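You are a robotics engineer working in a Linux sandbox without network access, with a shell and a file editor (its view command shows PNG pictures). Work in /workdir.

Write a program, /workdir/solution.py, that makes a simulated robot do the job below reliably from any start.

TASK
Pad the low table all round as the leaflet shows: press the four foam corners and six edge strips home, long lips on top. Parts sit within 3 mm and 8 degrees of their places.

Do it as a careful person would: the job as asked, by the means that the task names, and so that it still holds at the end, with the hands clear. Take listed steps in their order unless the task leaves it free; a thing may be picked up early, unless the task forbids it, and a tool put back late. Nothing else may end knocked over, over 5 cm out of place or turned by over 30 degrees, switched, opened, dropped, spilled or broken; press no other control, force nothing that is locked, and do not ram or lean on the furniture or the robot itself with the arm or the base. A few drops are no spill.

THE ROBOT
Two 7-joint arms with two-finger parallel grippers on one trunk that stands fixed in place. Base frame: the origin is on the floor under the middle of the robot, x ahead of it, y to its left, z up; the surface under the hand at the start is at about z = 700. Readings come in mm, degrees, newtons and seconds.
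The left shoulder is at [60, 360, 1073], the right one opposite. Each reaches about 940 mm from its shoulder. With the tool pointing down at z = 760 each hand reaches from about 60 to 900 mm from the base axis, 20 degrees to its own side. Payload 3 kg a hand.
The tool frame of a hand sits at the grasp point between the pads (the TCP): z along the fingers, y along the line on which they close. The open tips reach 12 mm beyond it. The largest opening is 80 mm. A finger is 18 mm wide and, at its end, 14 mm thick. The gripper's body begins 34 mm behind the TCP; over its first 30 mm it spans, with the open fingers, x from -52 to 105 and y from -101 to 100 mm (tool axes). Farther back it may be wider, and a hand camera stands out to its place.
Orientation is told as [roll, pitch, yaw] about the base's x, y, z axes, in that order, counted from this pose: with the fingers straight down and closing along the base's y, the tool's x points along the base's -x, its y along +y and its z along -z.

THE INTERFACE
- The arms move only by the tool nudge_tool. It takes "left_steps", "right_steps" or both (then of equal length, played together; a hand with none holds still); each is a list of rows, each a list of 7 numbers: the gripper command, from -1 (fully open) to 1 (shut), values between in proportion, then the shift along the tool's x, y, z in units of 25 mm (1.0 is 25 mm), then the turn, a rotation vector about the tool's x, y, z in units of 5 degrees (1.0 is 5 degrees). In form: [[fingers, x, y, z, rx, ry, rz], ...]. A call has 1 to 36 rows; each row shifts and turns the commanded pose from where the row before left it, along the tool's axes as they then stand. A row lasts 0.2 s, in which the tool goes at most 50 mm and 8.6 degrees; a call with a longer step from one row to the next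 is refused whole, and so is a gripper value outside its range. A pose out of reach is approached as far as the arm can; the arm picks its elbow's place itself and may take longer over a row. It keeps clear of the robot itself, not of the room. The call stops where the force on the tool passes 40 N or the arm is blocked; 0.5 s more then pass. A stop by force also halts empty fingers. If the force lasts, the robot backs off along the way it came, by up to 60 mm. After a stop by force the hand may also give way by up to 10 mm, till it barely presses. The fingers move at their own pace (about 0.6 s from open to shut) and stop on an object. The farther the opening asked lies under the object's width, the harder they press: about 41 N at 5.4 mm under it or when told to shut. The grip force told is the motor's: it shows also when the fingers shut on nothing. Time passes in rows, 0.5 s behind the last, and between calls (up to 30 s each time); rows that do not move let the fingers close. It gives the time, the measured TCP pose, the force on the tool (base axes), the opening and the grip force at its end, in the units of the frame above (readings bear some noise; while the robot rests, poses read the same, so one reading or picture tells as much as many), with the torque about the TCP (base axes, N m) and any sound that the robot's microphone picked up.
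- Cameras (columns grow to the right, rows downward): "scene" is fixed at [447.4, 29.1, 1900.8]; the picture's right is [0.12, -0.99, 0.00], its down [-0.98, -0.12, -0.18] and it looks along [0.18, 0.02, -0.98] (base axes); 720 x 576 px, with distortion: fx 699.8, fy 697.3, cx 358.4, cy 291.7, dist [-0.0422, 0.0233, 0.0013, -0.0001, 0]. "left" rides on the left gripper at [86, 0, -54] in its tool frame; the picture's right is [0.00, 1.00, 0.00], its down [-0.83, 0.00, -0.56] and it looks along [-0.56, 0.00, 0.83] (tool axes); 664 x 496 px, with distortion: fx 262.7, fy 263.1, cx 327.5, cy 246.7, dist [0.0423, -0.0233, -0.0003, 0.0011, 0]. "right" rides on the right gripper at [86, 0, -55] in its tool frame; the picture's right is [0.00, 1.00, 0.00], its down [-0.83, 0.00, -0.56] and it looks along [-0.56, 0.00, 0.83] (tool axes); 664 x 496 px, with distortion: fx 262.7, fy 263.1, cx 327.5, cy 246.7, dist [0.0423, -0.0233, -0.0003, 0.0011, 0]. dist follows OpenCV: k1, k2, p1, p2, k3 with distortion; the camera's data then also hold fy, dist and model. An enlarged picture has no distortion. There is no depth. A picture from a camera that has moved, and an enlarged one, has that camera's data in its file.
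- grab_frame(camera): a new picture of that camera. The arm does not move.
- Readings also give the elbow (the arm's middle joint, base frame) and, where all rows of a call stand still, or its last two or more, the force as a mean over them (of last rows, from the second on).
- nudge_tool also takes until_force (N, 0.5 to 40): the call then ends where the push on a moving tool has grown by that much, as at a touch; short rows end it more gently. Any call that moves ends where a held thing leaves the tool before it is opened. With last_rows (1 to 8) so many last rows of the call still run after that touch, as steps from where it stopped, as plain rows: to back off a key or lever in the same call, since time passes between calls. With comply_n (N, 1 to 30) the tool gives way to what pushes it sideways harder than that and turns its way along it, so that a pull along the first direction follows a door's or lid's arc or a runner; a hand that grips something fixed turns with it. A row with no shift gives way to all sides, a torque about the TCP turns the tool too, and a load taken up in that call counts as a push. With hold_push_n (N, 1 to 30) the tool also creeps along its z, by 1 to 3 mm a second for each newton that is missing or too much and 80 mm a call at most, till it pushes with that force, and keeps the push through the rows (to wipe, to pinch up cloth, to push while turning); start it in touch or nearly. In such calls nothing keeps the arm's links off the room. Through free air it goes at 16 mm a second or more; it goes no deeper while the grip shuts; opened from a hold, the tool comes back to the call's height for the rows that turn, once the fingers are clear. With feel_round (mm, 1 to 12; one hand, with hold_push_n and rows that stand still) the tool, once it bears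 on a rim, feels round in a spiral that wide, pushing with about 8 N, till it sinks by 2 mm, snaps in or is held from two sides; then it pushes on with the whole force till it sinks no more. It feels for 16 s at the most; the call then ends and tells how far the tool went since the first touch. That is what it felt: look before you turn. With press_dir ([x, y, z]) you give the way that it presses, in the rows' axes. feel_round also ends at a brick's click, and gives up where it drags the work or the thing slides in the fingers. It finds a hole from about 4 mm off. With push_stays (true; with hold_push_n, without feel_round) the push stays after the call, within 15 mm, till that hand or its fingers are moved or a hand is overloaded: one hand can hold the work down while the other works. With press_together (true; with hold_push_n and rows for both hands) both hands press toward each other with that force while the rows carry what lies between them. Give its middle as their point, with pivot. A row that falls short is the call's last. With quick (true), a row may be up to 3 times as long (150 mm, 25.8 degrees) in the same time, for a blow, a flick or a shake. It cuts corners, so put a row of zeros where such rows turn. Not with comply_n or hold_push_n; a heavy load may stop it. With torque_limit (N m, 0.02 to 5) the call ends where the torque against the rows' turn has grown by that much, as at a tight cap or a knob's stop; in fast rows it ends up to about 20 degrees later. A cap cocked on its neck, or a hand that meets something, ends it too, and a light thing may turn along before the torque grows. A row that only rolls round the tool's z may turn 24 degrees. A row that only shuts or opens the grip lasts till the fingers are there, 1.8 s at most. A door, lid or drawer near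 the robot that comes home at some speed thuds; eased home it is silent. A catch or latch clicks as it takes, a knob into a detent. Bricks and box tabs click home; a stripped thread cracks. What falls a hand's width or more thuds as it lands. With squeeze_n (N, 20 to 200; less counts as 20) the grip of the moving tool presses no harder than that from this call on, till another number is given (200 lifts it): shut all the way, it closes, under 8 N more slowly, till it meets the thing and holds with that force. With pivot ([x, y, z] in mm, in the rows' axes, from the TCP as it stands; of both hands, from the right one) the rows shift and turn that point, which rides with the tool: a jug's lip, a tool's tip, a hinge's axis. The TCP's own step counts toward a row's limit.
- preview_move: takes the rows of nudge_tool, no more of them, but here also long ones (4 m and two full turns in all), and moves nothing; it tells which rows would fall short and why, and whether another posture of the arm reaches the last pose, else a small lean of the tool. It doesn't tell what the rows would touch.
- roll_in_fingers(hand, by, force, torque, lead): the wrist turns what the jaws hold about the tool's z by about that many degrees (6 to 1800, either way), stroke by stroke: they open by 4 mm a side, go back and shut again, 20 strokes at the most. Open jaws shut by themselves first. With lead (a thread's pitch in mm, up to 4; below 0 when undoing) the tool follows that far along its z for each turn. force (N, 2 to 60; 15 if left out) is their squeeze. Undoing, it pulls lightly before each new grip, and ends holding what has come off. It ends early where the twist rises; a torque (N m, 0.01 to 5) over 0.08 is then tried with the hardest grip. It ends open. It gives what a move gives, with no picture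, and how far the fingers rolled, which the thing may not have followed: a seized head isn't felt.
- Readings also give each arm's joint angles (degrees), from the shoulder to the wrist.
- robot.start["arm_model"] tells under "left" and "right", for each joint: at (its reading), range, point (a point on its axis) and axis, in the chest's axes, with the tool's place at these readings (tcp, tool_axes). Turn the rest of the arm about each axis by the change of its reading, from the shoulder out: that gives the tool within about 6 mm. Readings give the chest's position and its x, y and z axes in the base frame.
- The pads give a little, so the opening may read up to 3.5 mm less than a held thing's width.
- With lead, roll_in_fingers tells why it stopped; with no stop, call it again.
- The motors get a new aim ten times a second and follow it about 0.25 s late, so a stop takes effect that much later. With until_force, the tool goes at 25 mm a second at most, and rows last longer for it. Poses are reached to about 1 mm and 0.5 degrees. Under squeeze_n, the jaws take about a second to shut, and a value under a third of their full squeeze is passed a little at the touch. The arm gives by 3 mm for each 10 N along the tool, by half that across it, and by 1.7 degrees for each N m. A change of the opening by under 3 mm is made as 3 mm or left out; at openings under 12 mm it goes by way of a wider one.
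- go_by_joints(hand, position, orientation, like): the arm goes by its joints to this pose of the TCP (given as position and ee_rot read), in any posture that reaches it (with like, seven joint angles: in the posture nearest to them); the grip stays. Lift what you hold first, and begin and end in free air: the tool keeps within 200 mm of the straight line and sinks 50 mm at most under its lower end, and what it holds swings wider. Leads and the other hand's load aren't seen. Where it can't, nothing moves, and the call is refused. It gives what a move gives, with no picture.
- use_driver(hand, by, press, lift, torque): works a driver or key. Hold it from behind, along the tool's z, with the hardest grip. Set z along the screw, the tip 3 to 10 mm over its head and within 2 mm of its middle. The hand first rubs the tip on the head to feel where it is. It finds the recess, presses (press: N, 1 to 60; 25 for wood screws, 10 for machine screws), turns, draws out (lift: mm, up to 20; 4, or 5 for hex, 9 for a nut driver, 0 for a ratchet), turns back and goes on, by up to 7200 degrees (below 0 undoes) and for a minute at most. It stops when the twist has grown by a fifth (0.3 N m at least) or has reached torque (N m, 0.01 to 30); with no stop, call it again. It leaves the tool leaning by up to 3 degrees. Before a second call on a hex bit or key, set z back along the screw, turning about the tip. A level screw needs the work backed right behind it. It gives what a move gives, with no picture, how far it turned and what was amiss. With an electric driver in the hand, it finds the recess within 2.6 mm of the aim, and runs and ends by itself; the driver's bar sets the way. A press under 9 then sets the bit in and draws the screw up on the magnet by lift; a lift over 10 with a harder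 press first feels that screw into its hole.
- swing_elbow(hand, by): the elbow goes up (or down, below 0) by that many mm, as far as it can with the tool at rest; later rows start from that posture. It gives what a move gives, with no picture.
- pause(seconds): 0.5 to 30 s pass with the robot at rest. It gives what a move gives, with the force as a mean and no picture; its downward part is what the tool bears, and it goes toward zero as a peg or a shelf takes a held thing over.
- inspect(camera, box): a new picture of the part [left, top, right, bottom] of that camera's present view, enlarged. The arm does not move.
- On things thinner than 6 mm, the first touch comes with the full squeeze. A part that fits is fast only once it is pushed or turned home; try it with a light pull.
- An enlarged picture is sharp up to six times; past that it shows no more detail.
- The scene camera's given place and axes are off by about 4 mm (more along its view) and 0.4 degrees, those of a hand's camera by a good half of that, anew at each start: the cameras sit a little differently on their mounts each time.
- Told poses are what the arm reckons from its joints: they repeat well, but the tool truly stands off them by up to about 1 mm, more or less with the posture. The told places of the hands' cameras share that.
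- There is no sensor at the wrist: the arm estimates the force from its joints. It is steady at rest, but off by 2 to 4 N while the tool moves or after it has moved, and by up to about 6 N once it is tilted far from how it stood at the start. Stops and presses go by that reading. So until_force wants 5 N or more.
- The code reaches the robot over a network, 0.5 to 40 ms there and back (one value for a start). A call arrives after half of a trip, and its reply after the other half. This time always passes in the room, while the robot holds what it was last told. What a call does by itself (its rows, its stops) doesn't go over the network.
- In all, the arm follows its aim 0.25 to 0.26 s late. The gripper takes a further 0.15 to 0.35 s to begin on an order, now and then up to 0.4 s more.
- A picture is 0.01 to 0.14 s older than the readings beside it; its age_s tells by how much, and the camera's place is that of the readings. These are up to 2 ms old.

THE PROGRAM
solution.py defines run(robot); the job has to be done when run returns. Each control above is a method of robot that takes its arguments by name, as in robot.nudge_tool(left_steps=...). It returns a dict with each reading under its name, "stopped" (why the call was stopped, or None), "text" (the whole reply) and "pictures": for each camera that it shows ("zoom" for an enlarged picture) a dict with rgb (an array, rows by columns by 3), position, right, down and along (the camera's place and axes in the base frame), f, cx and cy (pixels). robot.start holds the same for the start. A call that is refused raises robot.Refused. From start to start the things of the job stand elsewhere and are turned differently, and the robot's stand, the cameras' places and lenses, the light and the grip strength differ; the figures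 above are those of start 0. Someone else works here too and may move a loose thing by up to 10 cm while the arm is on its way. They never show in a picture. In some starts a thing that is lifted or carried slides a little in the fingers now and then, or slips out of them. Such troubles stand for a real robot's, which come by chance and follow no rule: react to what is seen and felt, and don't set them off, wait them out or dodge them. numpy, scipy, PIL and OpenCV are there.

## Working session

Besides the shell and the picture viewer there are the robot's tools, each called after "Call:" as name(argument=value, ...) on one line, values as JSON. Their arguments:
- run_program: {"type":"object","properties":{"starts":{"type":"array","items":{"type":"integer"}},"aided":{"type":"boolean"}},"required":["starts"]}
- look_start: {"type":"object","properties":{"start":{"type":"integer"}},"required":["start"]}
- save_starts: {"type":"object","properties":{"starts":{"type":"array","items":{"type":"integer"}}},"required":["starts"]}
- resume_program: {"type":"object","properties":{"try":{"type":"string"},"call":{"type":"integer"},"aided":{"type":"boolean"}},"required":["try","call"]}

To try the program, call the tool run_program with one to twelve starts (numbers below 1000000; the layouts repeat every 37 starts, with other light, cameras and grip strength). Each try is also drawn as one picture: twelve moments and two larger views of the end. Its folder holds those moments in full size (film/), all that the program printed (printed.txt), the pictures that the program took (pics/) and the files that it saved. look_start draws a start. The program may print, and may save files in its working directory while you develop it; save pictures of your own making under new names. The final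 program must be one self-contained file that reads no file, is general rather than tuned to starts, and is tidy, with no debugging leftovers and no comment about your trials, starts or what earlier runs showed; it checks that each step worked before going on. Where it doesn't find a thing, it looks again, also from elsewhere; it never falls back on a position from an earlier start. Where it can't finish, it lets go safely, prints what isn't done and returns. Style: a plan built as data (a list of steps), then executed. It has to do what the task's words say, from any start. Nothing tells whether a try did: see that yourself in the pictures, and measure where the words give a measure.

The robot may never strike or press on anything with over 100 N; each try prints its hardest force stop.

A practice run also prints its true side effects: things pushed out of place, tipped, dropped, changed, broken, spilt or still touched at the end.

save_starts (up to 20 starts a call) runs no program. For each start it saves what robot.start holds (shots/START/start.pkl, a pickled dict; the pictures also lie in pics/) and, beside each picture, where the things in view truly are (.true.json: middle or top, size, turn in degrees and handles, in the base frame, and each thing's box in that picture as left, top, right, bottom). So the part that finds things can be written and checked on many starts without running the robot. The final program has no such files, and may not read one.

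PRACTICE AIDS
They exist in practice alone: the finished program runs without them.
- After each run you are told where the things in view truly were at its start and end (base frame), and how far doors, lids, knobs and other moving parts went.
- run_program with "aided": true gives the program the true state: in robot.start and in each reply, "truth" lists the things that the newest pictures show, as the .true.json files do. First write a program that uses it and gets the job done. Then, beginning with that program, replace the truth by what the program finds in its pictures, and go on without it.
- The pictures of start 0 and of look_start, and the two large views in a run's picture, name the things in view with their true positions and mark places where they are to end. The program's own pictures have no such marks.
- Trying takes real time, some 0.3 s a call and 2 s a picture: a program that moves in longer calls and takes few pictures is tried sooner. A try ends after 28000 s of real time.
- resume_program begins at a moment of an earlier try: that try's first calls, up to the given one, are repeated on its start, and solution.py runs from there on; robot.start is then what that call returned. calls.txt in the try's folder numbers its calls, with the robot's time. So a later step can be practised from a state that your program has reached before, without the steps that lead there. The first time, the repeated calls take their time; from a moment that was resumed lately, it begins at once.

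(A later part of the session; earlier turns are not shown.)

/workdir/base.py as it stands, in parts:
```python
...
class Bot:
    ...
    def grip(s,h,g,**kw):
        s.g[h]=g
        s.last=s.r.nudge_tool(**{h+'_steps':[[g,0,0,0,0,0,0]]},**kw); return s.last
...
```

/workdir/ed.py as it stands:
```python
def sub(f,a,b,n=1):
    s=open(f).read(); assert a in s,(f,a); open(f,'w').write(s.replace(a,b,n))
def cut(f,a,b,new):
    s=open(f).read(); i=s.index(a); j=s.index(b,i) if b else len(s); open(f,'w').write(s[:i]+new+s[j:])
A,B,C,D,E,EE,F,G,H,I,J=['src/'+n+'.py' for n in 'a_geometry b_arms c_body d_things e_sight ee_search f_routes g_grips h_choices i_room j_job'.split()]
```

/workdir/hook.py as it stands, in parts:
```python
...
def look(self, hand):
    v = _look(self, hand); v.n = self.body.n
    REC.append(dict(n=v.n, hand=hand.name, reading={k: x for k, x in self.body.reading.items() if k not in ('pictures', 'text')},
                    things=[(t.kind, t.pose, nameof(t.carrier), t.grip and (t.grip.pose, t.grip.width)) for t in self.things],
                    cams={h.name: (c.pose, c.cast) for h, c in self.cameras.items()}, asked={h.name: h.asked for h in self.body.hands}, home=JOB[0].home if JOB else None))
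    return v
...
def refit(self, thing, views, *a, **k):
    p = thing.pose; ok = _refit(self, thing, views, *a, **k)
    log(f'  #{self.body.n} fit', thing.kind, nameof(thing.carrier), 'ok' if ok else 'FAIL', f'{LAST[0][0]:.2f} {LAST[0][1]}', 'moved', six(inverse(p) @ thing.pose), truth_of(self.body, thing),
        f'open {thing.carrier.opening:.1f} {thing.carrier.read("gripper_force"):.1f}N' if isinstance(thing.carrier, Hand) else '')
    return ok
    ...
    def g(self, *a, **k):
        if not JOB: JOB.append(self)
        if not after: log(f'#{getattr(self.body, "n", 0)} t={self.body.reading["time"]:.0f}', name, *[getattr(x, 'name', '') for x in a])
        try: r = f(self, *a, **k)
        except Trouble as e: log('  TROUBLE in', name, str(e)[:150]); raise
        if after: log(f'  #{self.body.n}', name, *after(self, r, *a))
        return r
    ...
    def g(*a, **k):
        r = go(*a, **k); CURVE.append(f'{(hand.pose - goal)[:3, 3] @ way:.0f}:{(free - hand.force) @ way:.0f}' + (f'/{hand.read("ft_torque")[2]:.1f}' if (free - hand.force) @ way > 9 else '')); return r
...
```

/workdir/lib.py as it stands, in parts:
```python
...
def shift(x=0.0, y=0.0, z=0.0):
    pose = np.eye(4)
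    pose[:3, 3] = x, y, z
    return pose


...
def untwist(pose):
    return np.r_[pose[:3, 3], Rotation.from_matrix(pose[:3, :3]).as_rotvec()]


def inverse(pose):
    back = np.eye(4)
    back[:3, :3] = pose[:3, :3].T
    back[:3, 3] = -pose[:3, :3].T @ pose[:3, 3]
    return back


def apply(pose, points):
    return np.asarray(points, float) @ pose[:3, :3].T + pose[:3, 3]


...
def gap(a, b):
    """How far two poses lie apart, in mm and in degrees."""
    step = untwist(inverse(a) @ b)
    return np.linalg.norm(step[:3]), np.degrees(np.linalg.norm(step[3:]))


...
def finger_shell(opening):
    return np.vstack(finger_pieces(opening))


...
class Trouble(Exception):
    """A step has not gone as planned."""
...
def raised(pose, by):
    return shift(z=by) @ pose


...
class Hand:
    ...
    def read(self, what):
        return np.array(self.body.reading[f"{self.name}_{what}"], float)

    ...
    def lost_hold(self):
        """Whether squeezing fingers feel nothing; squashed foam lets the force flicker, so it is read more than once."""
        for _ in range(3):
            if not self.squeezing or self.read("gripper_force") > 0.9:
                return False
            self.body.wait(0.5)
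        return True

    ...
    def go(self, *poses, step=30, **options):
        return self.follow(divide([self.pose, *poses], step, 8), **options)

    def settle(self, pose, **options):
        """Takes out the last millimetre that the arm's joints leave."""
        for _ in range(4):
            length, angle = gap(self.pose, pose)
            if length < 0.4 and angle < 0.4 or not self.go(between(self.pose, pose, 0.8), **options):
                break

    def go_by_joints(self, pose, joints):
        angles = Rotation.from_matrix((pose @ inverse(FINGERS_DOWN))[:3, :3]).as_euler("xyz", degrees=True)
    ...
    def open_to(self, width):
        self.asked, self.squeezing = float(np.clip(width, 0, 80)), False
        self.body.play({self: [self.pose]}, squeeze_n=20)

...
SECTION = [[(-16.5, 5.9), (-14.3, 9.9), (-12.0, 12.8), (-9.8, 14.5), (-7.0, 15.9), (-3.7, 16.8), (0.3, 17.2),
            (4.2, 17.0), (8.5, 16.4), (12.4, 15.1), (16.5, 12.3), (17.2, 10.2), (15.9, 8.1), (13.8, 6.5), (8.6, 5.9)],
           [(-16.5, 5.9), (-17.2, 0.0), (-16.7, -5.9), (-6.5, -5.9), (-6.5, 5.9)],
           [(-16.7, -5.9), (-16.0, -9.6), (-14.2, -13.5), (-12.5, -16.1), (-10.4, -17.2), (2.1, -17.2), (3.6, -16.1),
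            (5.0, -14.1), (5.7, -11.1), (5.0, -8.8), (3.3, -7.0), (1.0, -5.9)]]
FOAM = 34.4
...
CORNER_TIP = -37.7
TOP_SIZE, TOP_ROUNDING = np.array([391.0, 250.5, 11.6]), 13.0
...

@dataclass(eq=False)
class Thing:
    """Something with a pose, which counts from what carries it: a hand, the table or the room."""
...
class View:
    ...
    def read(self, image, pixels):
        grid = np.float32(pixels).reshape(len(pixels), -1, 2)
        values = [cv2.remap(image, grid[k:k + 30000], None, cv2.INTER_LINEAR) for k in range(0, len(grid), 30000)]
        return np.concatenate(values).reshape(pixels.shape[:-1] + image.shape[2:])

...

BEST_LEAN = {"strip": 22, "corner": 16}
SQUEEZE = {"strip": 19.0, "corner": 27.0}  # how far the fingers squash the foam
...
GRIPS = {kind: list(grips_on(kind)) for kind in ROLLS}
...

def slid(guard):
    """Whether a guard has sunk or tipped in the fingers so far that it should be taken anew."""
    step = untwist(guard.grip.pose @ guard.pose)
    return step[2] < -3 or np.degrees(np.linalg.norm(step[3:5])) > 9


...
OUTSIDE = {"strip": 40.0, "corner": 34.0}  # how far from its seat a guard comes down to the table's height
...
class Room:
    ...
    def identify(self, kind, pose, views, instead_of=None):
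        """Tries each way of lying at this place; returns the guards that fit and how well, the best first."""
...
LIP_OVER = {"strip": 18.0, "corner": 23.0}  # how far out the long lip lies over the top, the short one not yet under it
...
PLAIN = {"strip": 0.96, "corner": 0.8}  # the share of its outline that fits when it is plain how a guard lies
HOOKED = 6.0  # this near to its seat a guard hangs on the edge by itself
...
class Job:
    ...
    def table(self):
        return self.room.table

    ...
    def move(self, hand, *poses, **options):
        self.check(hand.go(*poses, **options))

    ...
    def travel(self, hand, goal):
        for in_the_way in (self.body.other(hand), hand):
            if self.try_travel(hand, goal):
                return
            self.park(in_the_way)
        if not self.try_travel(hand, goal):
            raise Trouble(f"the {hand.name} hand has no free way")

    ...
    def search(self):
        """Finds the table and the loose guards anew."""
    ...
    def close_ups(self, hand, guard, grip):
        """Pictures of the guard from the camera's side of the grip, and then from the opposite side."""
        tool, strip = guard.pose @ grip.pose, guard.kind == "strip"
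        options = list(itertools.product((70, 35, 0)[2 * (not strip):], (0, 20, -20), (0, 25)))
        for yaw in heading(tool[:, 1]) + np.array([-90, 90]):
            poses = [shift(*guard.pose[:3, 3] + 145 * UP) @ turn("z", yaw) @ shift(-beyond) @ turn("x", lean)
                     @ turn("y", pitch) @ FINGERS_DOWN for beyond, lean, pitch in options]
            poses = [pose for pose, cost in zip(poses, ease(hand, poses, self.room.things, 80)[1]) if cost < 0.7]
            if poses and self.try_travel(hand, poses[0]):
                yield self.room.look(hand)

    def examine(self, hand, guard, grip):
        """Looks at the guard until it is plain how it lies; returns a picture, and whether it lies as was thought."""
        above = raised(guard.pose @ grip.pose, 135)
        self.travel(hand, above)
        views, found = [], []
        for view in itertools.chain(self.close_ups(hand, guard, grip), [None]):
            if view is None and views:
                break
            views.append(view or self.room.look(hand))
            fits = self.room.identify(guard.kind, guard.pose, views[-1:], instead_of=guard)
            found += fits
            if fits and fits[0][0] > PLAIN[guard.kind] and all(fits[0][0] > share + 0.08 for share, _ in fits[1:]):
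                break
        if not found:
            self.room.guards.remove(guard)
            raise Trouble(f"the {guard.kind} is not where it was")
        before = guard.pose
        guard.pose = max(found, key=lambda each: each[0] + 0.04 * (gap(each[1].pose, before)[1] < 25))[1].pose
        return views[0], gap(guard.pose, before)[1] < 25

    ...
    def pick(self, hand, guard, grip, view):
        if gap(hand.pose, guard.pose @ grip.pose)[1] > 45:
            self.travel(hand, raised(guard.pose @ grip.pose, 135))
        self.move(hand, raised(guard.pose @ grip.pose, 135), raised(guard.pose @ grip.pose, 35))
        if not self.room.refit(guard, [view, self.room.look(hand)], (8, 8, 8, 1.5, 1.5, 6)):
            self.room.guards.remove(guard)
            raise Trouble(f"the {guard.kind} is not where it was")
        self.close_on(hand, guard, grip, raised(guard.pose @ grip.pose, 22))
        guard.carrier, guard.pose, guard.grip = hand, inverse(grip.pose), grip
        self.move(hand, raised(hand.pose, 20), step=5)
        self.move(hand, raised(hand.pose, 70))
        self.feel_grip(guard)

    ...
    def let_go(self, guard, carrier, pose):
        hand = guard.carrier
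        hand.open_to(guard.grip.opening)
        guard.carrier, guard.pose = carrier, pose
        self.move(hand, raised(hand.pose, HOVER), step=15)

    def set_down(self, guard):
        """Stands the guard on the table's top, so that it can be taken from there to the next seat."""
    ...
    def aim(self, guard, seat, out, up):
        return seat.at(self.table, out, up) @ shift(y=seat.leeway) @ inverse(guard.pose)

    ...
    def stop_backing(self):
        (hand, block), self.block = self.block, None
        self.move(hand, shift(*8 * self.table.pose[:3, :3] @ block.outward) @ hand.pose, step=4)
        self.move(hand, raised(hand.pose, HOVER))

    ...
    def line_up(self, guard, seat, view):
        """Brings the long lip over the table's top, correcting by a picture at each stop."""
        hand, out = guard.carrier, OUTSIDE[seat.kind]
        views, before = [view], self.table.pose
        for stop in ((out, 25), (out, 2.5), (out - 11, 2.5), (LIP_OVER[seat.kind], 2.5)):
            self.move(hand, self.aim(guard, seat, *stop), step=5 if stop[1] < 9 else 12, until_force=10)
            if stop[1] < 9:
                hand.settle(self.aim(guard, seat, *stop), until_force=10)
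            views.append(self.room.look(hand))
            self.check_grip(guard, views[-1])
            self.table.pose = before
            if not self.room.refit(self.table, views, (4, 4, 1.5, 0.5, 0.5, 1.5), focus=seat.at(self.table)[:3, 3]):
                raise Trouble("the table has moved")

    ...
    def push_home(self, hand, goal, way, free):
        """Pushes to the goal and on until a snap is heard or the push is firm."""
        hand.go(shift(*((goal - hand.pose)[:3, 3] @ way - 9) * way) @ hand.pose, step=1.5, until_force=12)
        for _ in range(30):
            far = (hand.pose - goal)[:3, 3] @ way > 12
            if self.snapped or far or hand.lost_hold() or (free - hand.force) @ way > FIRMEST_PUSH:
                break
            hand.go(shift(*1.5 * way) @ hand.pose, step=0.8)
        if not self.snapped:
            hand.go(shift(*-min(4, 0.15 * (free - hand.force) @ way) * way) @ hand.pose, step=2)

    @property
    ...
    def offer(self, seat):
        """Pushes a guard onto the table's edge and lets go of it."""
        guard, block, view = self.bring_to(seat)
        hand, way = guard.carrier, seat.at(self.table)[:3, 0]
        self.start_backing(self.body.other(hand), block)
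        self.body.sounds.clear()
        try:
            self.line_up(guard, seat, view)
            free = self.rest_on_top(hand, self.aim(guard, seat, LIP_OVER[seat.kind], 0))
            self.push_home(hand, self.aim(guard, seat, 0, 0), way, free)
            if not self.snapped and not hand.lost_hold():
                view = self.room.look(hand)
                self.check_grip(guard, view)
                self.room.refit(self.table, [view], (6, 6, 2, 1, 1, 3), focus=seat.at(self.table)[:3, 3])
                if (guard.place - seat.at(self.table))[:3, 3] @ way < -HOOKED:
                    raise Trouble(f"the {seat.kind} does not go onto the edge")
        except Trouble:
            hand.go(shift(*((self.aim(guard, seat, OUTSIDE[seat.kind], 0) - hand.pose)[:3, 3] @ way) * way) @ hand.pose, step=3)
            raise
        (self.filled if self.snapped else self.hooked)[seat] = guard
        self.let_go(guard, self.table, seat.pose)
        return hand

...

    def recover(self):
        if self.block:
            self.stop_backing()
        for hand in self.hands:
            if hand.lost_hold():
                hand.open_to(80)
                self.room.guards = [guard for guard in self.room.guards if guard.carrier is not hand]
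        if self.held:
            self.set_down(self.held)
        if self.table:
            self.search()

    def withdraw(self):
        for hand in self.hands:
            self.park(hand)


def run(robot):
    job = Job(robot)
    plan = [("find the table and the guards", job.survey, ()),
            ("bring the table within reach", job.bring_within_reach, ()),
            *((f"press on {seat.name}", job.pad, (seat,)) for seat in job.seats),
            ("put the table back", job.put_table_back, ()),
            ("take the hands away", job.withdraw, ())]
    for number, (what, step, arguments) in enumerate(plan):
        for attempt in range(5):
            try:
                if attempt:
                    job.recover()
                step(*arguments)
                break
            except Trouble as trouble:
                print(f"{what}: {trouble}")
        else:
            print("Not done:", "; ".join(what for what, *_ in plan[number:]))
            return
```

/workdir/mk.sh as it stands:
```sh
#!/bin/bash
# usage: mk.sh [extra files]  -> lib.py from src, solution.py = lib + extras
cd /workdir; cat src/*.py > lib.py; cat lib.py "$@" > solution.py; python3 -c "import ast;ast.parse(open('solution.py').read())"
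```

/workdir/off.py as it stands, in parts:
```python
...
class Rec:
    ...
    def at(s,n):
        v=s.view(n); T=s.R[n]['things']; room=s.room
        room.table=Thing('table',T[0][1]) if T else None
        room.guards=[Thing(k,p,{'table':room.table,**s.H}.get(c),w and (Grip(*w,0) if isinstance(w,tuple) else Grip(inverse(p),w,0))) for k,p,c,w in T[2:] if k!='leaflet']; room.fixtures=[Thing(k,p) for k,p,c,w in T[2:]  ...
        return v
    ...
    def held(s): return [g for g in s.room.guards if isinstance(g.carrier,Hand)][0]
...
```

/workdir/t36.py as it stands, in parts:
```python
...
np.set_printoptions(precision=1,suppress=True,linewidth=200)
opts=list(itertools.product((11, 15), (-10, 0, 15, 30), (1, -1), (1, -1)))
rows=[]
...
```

```bash
cd /workdir && cat > e9.py <<'EOF'
from ed import *
sub(G, '"corner": 16}', '"corner": 10}')
sub(G, 'itertools.product((11, 15), (-10', 'itertools.product((9, 12), (-10')
cut(G, 'def slid(guard):', '@dataclass(eq=False)\nclass Block', '''def finger_gap(guard):
    """How far the fingers that hold a guard stay over the table's top when the guard is at its seat."""
    points = apply(inverse(guard.pose), finger_shell(guard.grip.width))
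    if guard.kind == "strip":
        over_top = points[:, 0] > SECTION[1][3][0]
    else:
        over_top = points[:, 0] - np.abs(points[:, 1]) > CORNER_TIP + 15
    return points[over_top, 2].min(initial=FOAM) - TOP_SIZE[2] / 2


def slid(guard):
    """Whether a guard has sunk or tipped in the fingers so far that it should be taken anew."""
    step = untwist(guard.grip.pose @ guard.pose)
    return step[2] < -4 or np.degrees(np.linalg.norm(step[3:5])) > 10 or finger_gap(guard) < -2.5


''')
cut(J, '        for stop in ((out, 25), (out, 2.5)', '            views.append(self.room.look(hand))', '''        for out, high in ((outside, True), (outside, False), (outside - 11, False), (LIP_OVER[seat.kind], False)):
            if finger_gap(guard) < -3.5:
                raise Trouble(f"the {seat.kind} has tipped in the fingers")
            pose = self.aim(guard, seat, out, 25 if high else max(2.5, 1.5 - finger_gap(guard)))
            self.move(hand, pose, step=12 if high else 5, until_force=10)
            if not high:
                hand.settle(pose, until_force=10)
''')
sub(J, 'hand, out = guard.carrier, OUTSIDE[seat.kind]', 'hand, outside = guard.carrier, OUTSIDE[seat.kind]')
sub(J, '''        if not self.snapped:
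            hand.go(shift(*-min(4, 0.15 * (free - hand.force) @ way) * way) @ hand.pose, step=2)
''', '''        for _ in range(4):
            push = (free - hand.force) @ way
            if push < 9:
                break
            hand.go(shift(*-0.3 * (push - 3) * way) @ hand.pose, step=2)
''')
sub(J, '"""Pushes to the goal and on until a snap is heard or the push is firm."""', '"""Pushes to the goal and on until a snap is heard or the push is firm; then eases off, lest the table jumps."""')
sub(J, '''                self.room.refit(self.table, [view], (6, 6, 2, 1, 1, 3), focus=seat.at(self.table)[:3, 3])
                if (guard.place - seat.at(self.table))[:3, 3] @ way < -HOOKED:
''', '''                seen = self.room.refit(self.table, [view], (6, 6, 2, 1, 1, 3), (25, 12, 6, 3, 2), seat.at(self.table)[:3, 3])
                if not seen or gap(guard.place, seat.at(self.table))[0] > HOOKED:
''')
cut(J, '        views, found = [], []\n', '        if not found:', '''        views, found = [], []
        for view in self.close_ups(hand, guard, grip):
            views.append(view)
            fits = self.room.identify(guard.kind, guard.pose, [view], instead_of=guard)
            found += fits
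            if fits and fits[0][0] > PLAIN[guard.kind] and all(fits[0][0] > share + 0.08 for share, _ in fits[1:]):
                break
''')
sub(J, '''        above = raised(guard.pose @ grip.pose, 135)
        self.travel(hand, above)
''', '''        self.travel(hand, raised(guard.pose @ grip.pose, 135))
''')
sub(J, '''        options = list(itertools.product((70, 35, 0)[2 * (not strip):], (0, 20, -20), (0, 25)))
''', '''        options = list(itertools.product((70, 35, 0) if strip else [0], (0, 20, -20), (0, 25)))
        reached = False
''')
sub(J, '''                yield self.room.look(hand)

    def examine''', '''                reached = True
                yield self.room.look(hand)
        if not reached:
            yield self.room.look(hand)

    def examine''')
cut(J, '    def recover(self):', '    def withdraw', '''    def free_hands(self):
        if self.block:
            self.stop_backing()
        for hand in self.hands:
            if hand.lost_hold():
                hand.open_to(80)
                self.room.guards = [guard for guard in self.room.guards if guard.carrier is not hand]
        if self.held:
            self.set_down(self.held)

    def recover(self):
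        self.free_hands()
        if self.table:
            self.search()

    def lay_on_top(self):
        """Lays a guard that cannot be stood upright on the table's top as it is held."""
        guard = self.held
        if guard:
            hand = guard.carrier
            over_middle = shift(*(self.table.pose - guard.place)[:3, 3]) @ hand.pose
            self.travel(hand, raised(over_middle, 120))
            hand.go(raised(over_middle, 15), step=5, until_force=6)
            self.let_go(guard, None, guard.place)

    def give_up(self):
        for step in (self.free_hands, self.lay_on_top, self.withdraw):
            try:
                step()
            except Trouble as trouble:
                print(f"while giving up: {trouble}")

''')
sub(J, '''        else:
            print("Not done:"''', '''        else:
            job.give_up()
            print("Not done:"''')
sub('hook.py', '''f'open {thing.carrier.opening:.1f} {thing.carrier.read("gripper_force"):.1f}N' if''', '''f'open {thing.carrier.opening:.1f} {thing.carrier.read("gripper_force"):.1f}N gap {finger_gap(thing):.1f}' if''')
EOF
python3 e9.py && ./mk.sh hook.py && python3 - <<'EOF'
from off import *
for k in GRIPS:
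    print(k,[round(finger_gap(Thing(k,inverse(g.pose),None,g)),1) for g in GRIPS[k]])
EOF
timeout 550 python3 t12.py 2 10 12 29 2>&1 | cut -c1-250; cp -r src src_035
```

```text
strip [np.float64(1.3), np.float64(1.3), np.float64(1.3), np.float64(1.3), np.float64(1.3), np.float64(1.3), np.float64(1.3), np.float64(1.3), np.float64(1.6), np.float64(1.6), np.float64(1.6), np.float64(1.6), np.float64(1.6), np.float64(1.6), np.float64(1.6), np.float64(1.6), np.float64(1.9), np.float64(1.9), np.float64(1.9), np.float64(1.9), np.float64(1.9), np.float64(1.9), np.float64(1.9), np.float64(1.9)]
corner [np.float64(1.7), np.float64(1.7), np.float64(1.7), np.float64(1.7), np.float64(1.7), np.float64(1.7), np.float64(1.7), np.float64(1.7), np.float64(1.7), np.float64(1.7), np.float64(1.7), np.float64(1.7), np.float64(1.7), np.float64(1.7), np.float64(1.7), np.float64(1.7), np.float64(1.9), np.float64(1.9), np.float64(1.9), np.float64(1.9), np.float64(1.9), np.float64(1.9), np.float64(1.9), np.float64(1.9), np.float64(1.9), np.float64(1.9), np.float64(1.9), np.float64(1.9), np.float64(1.9), np.float64(1.9), np.float64(1.9), np.float64(1.9)]
[12, 12, 34, 34, 12, 12, 18, 34, 34, 34]
2 [678.  41.] 91 move [-155.    0.] -12 l4:0.3/0.4 r7:0.2/0.4 l5:2.8/2.1 r11:0.9/0.2 l3:0.6/0.0 RELAY:5.2 l10:0.2/0.1 r13:0.9/0.0 r8:1.0/1.1 l13:1.1/0.2 20 10
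10 [650. 153.] -8 move [-125.    0.] 12 r3:0.9/1.4 r4:0.6/0.0 r10:0.2/0.0 r10:0.5/0.4 l4:0.1/0.1 l13:3.5/0.4 l10:1.5/1.5 r21:2.5/0.0 l10:0.1/0.0 l18:1.9/0.0 11 9
12 [605. 126.] -9 move [-65. -28.] 23 r3:0.8/0.9 r4:0.7/0.0 r10:0.5/0.0 r10:1.0/0.3 l4:0.2/0.3 l14:3.8/0.6 l2:1.4/0.1 r10:0.3/0.0 l10:0.1/0.0 l10:0.8/0.0 21 10
29 [608. 128.] -92 move [-65. -30.] 12 r6:1.3/0.0 l3:1.2/0.0 r2:1.2/0.1 r2:1.6/0.9 r7:0.5/1.0 l4:0.1/0.1 r15:1.7/0.1 l10:0.3/0.0 l2:2.3/0.1 l10:0.5/1.0 64 10
```

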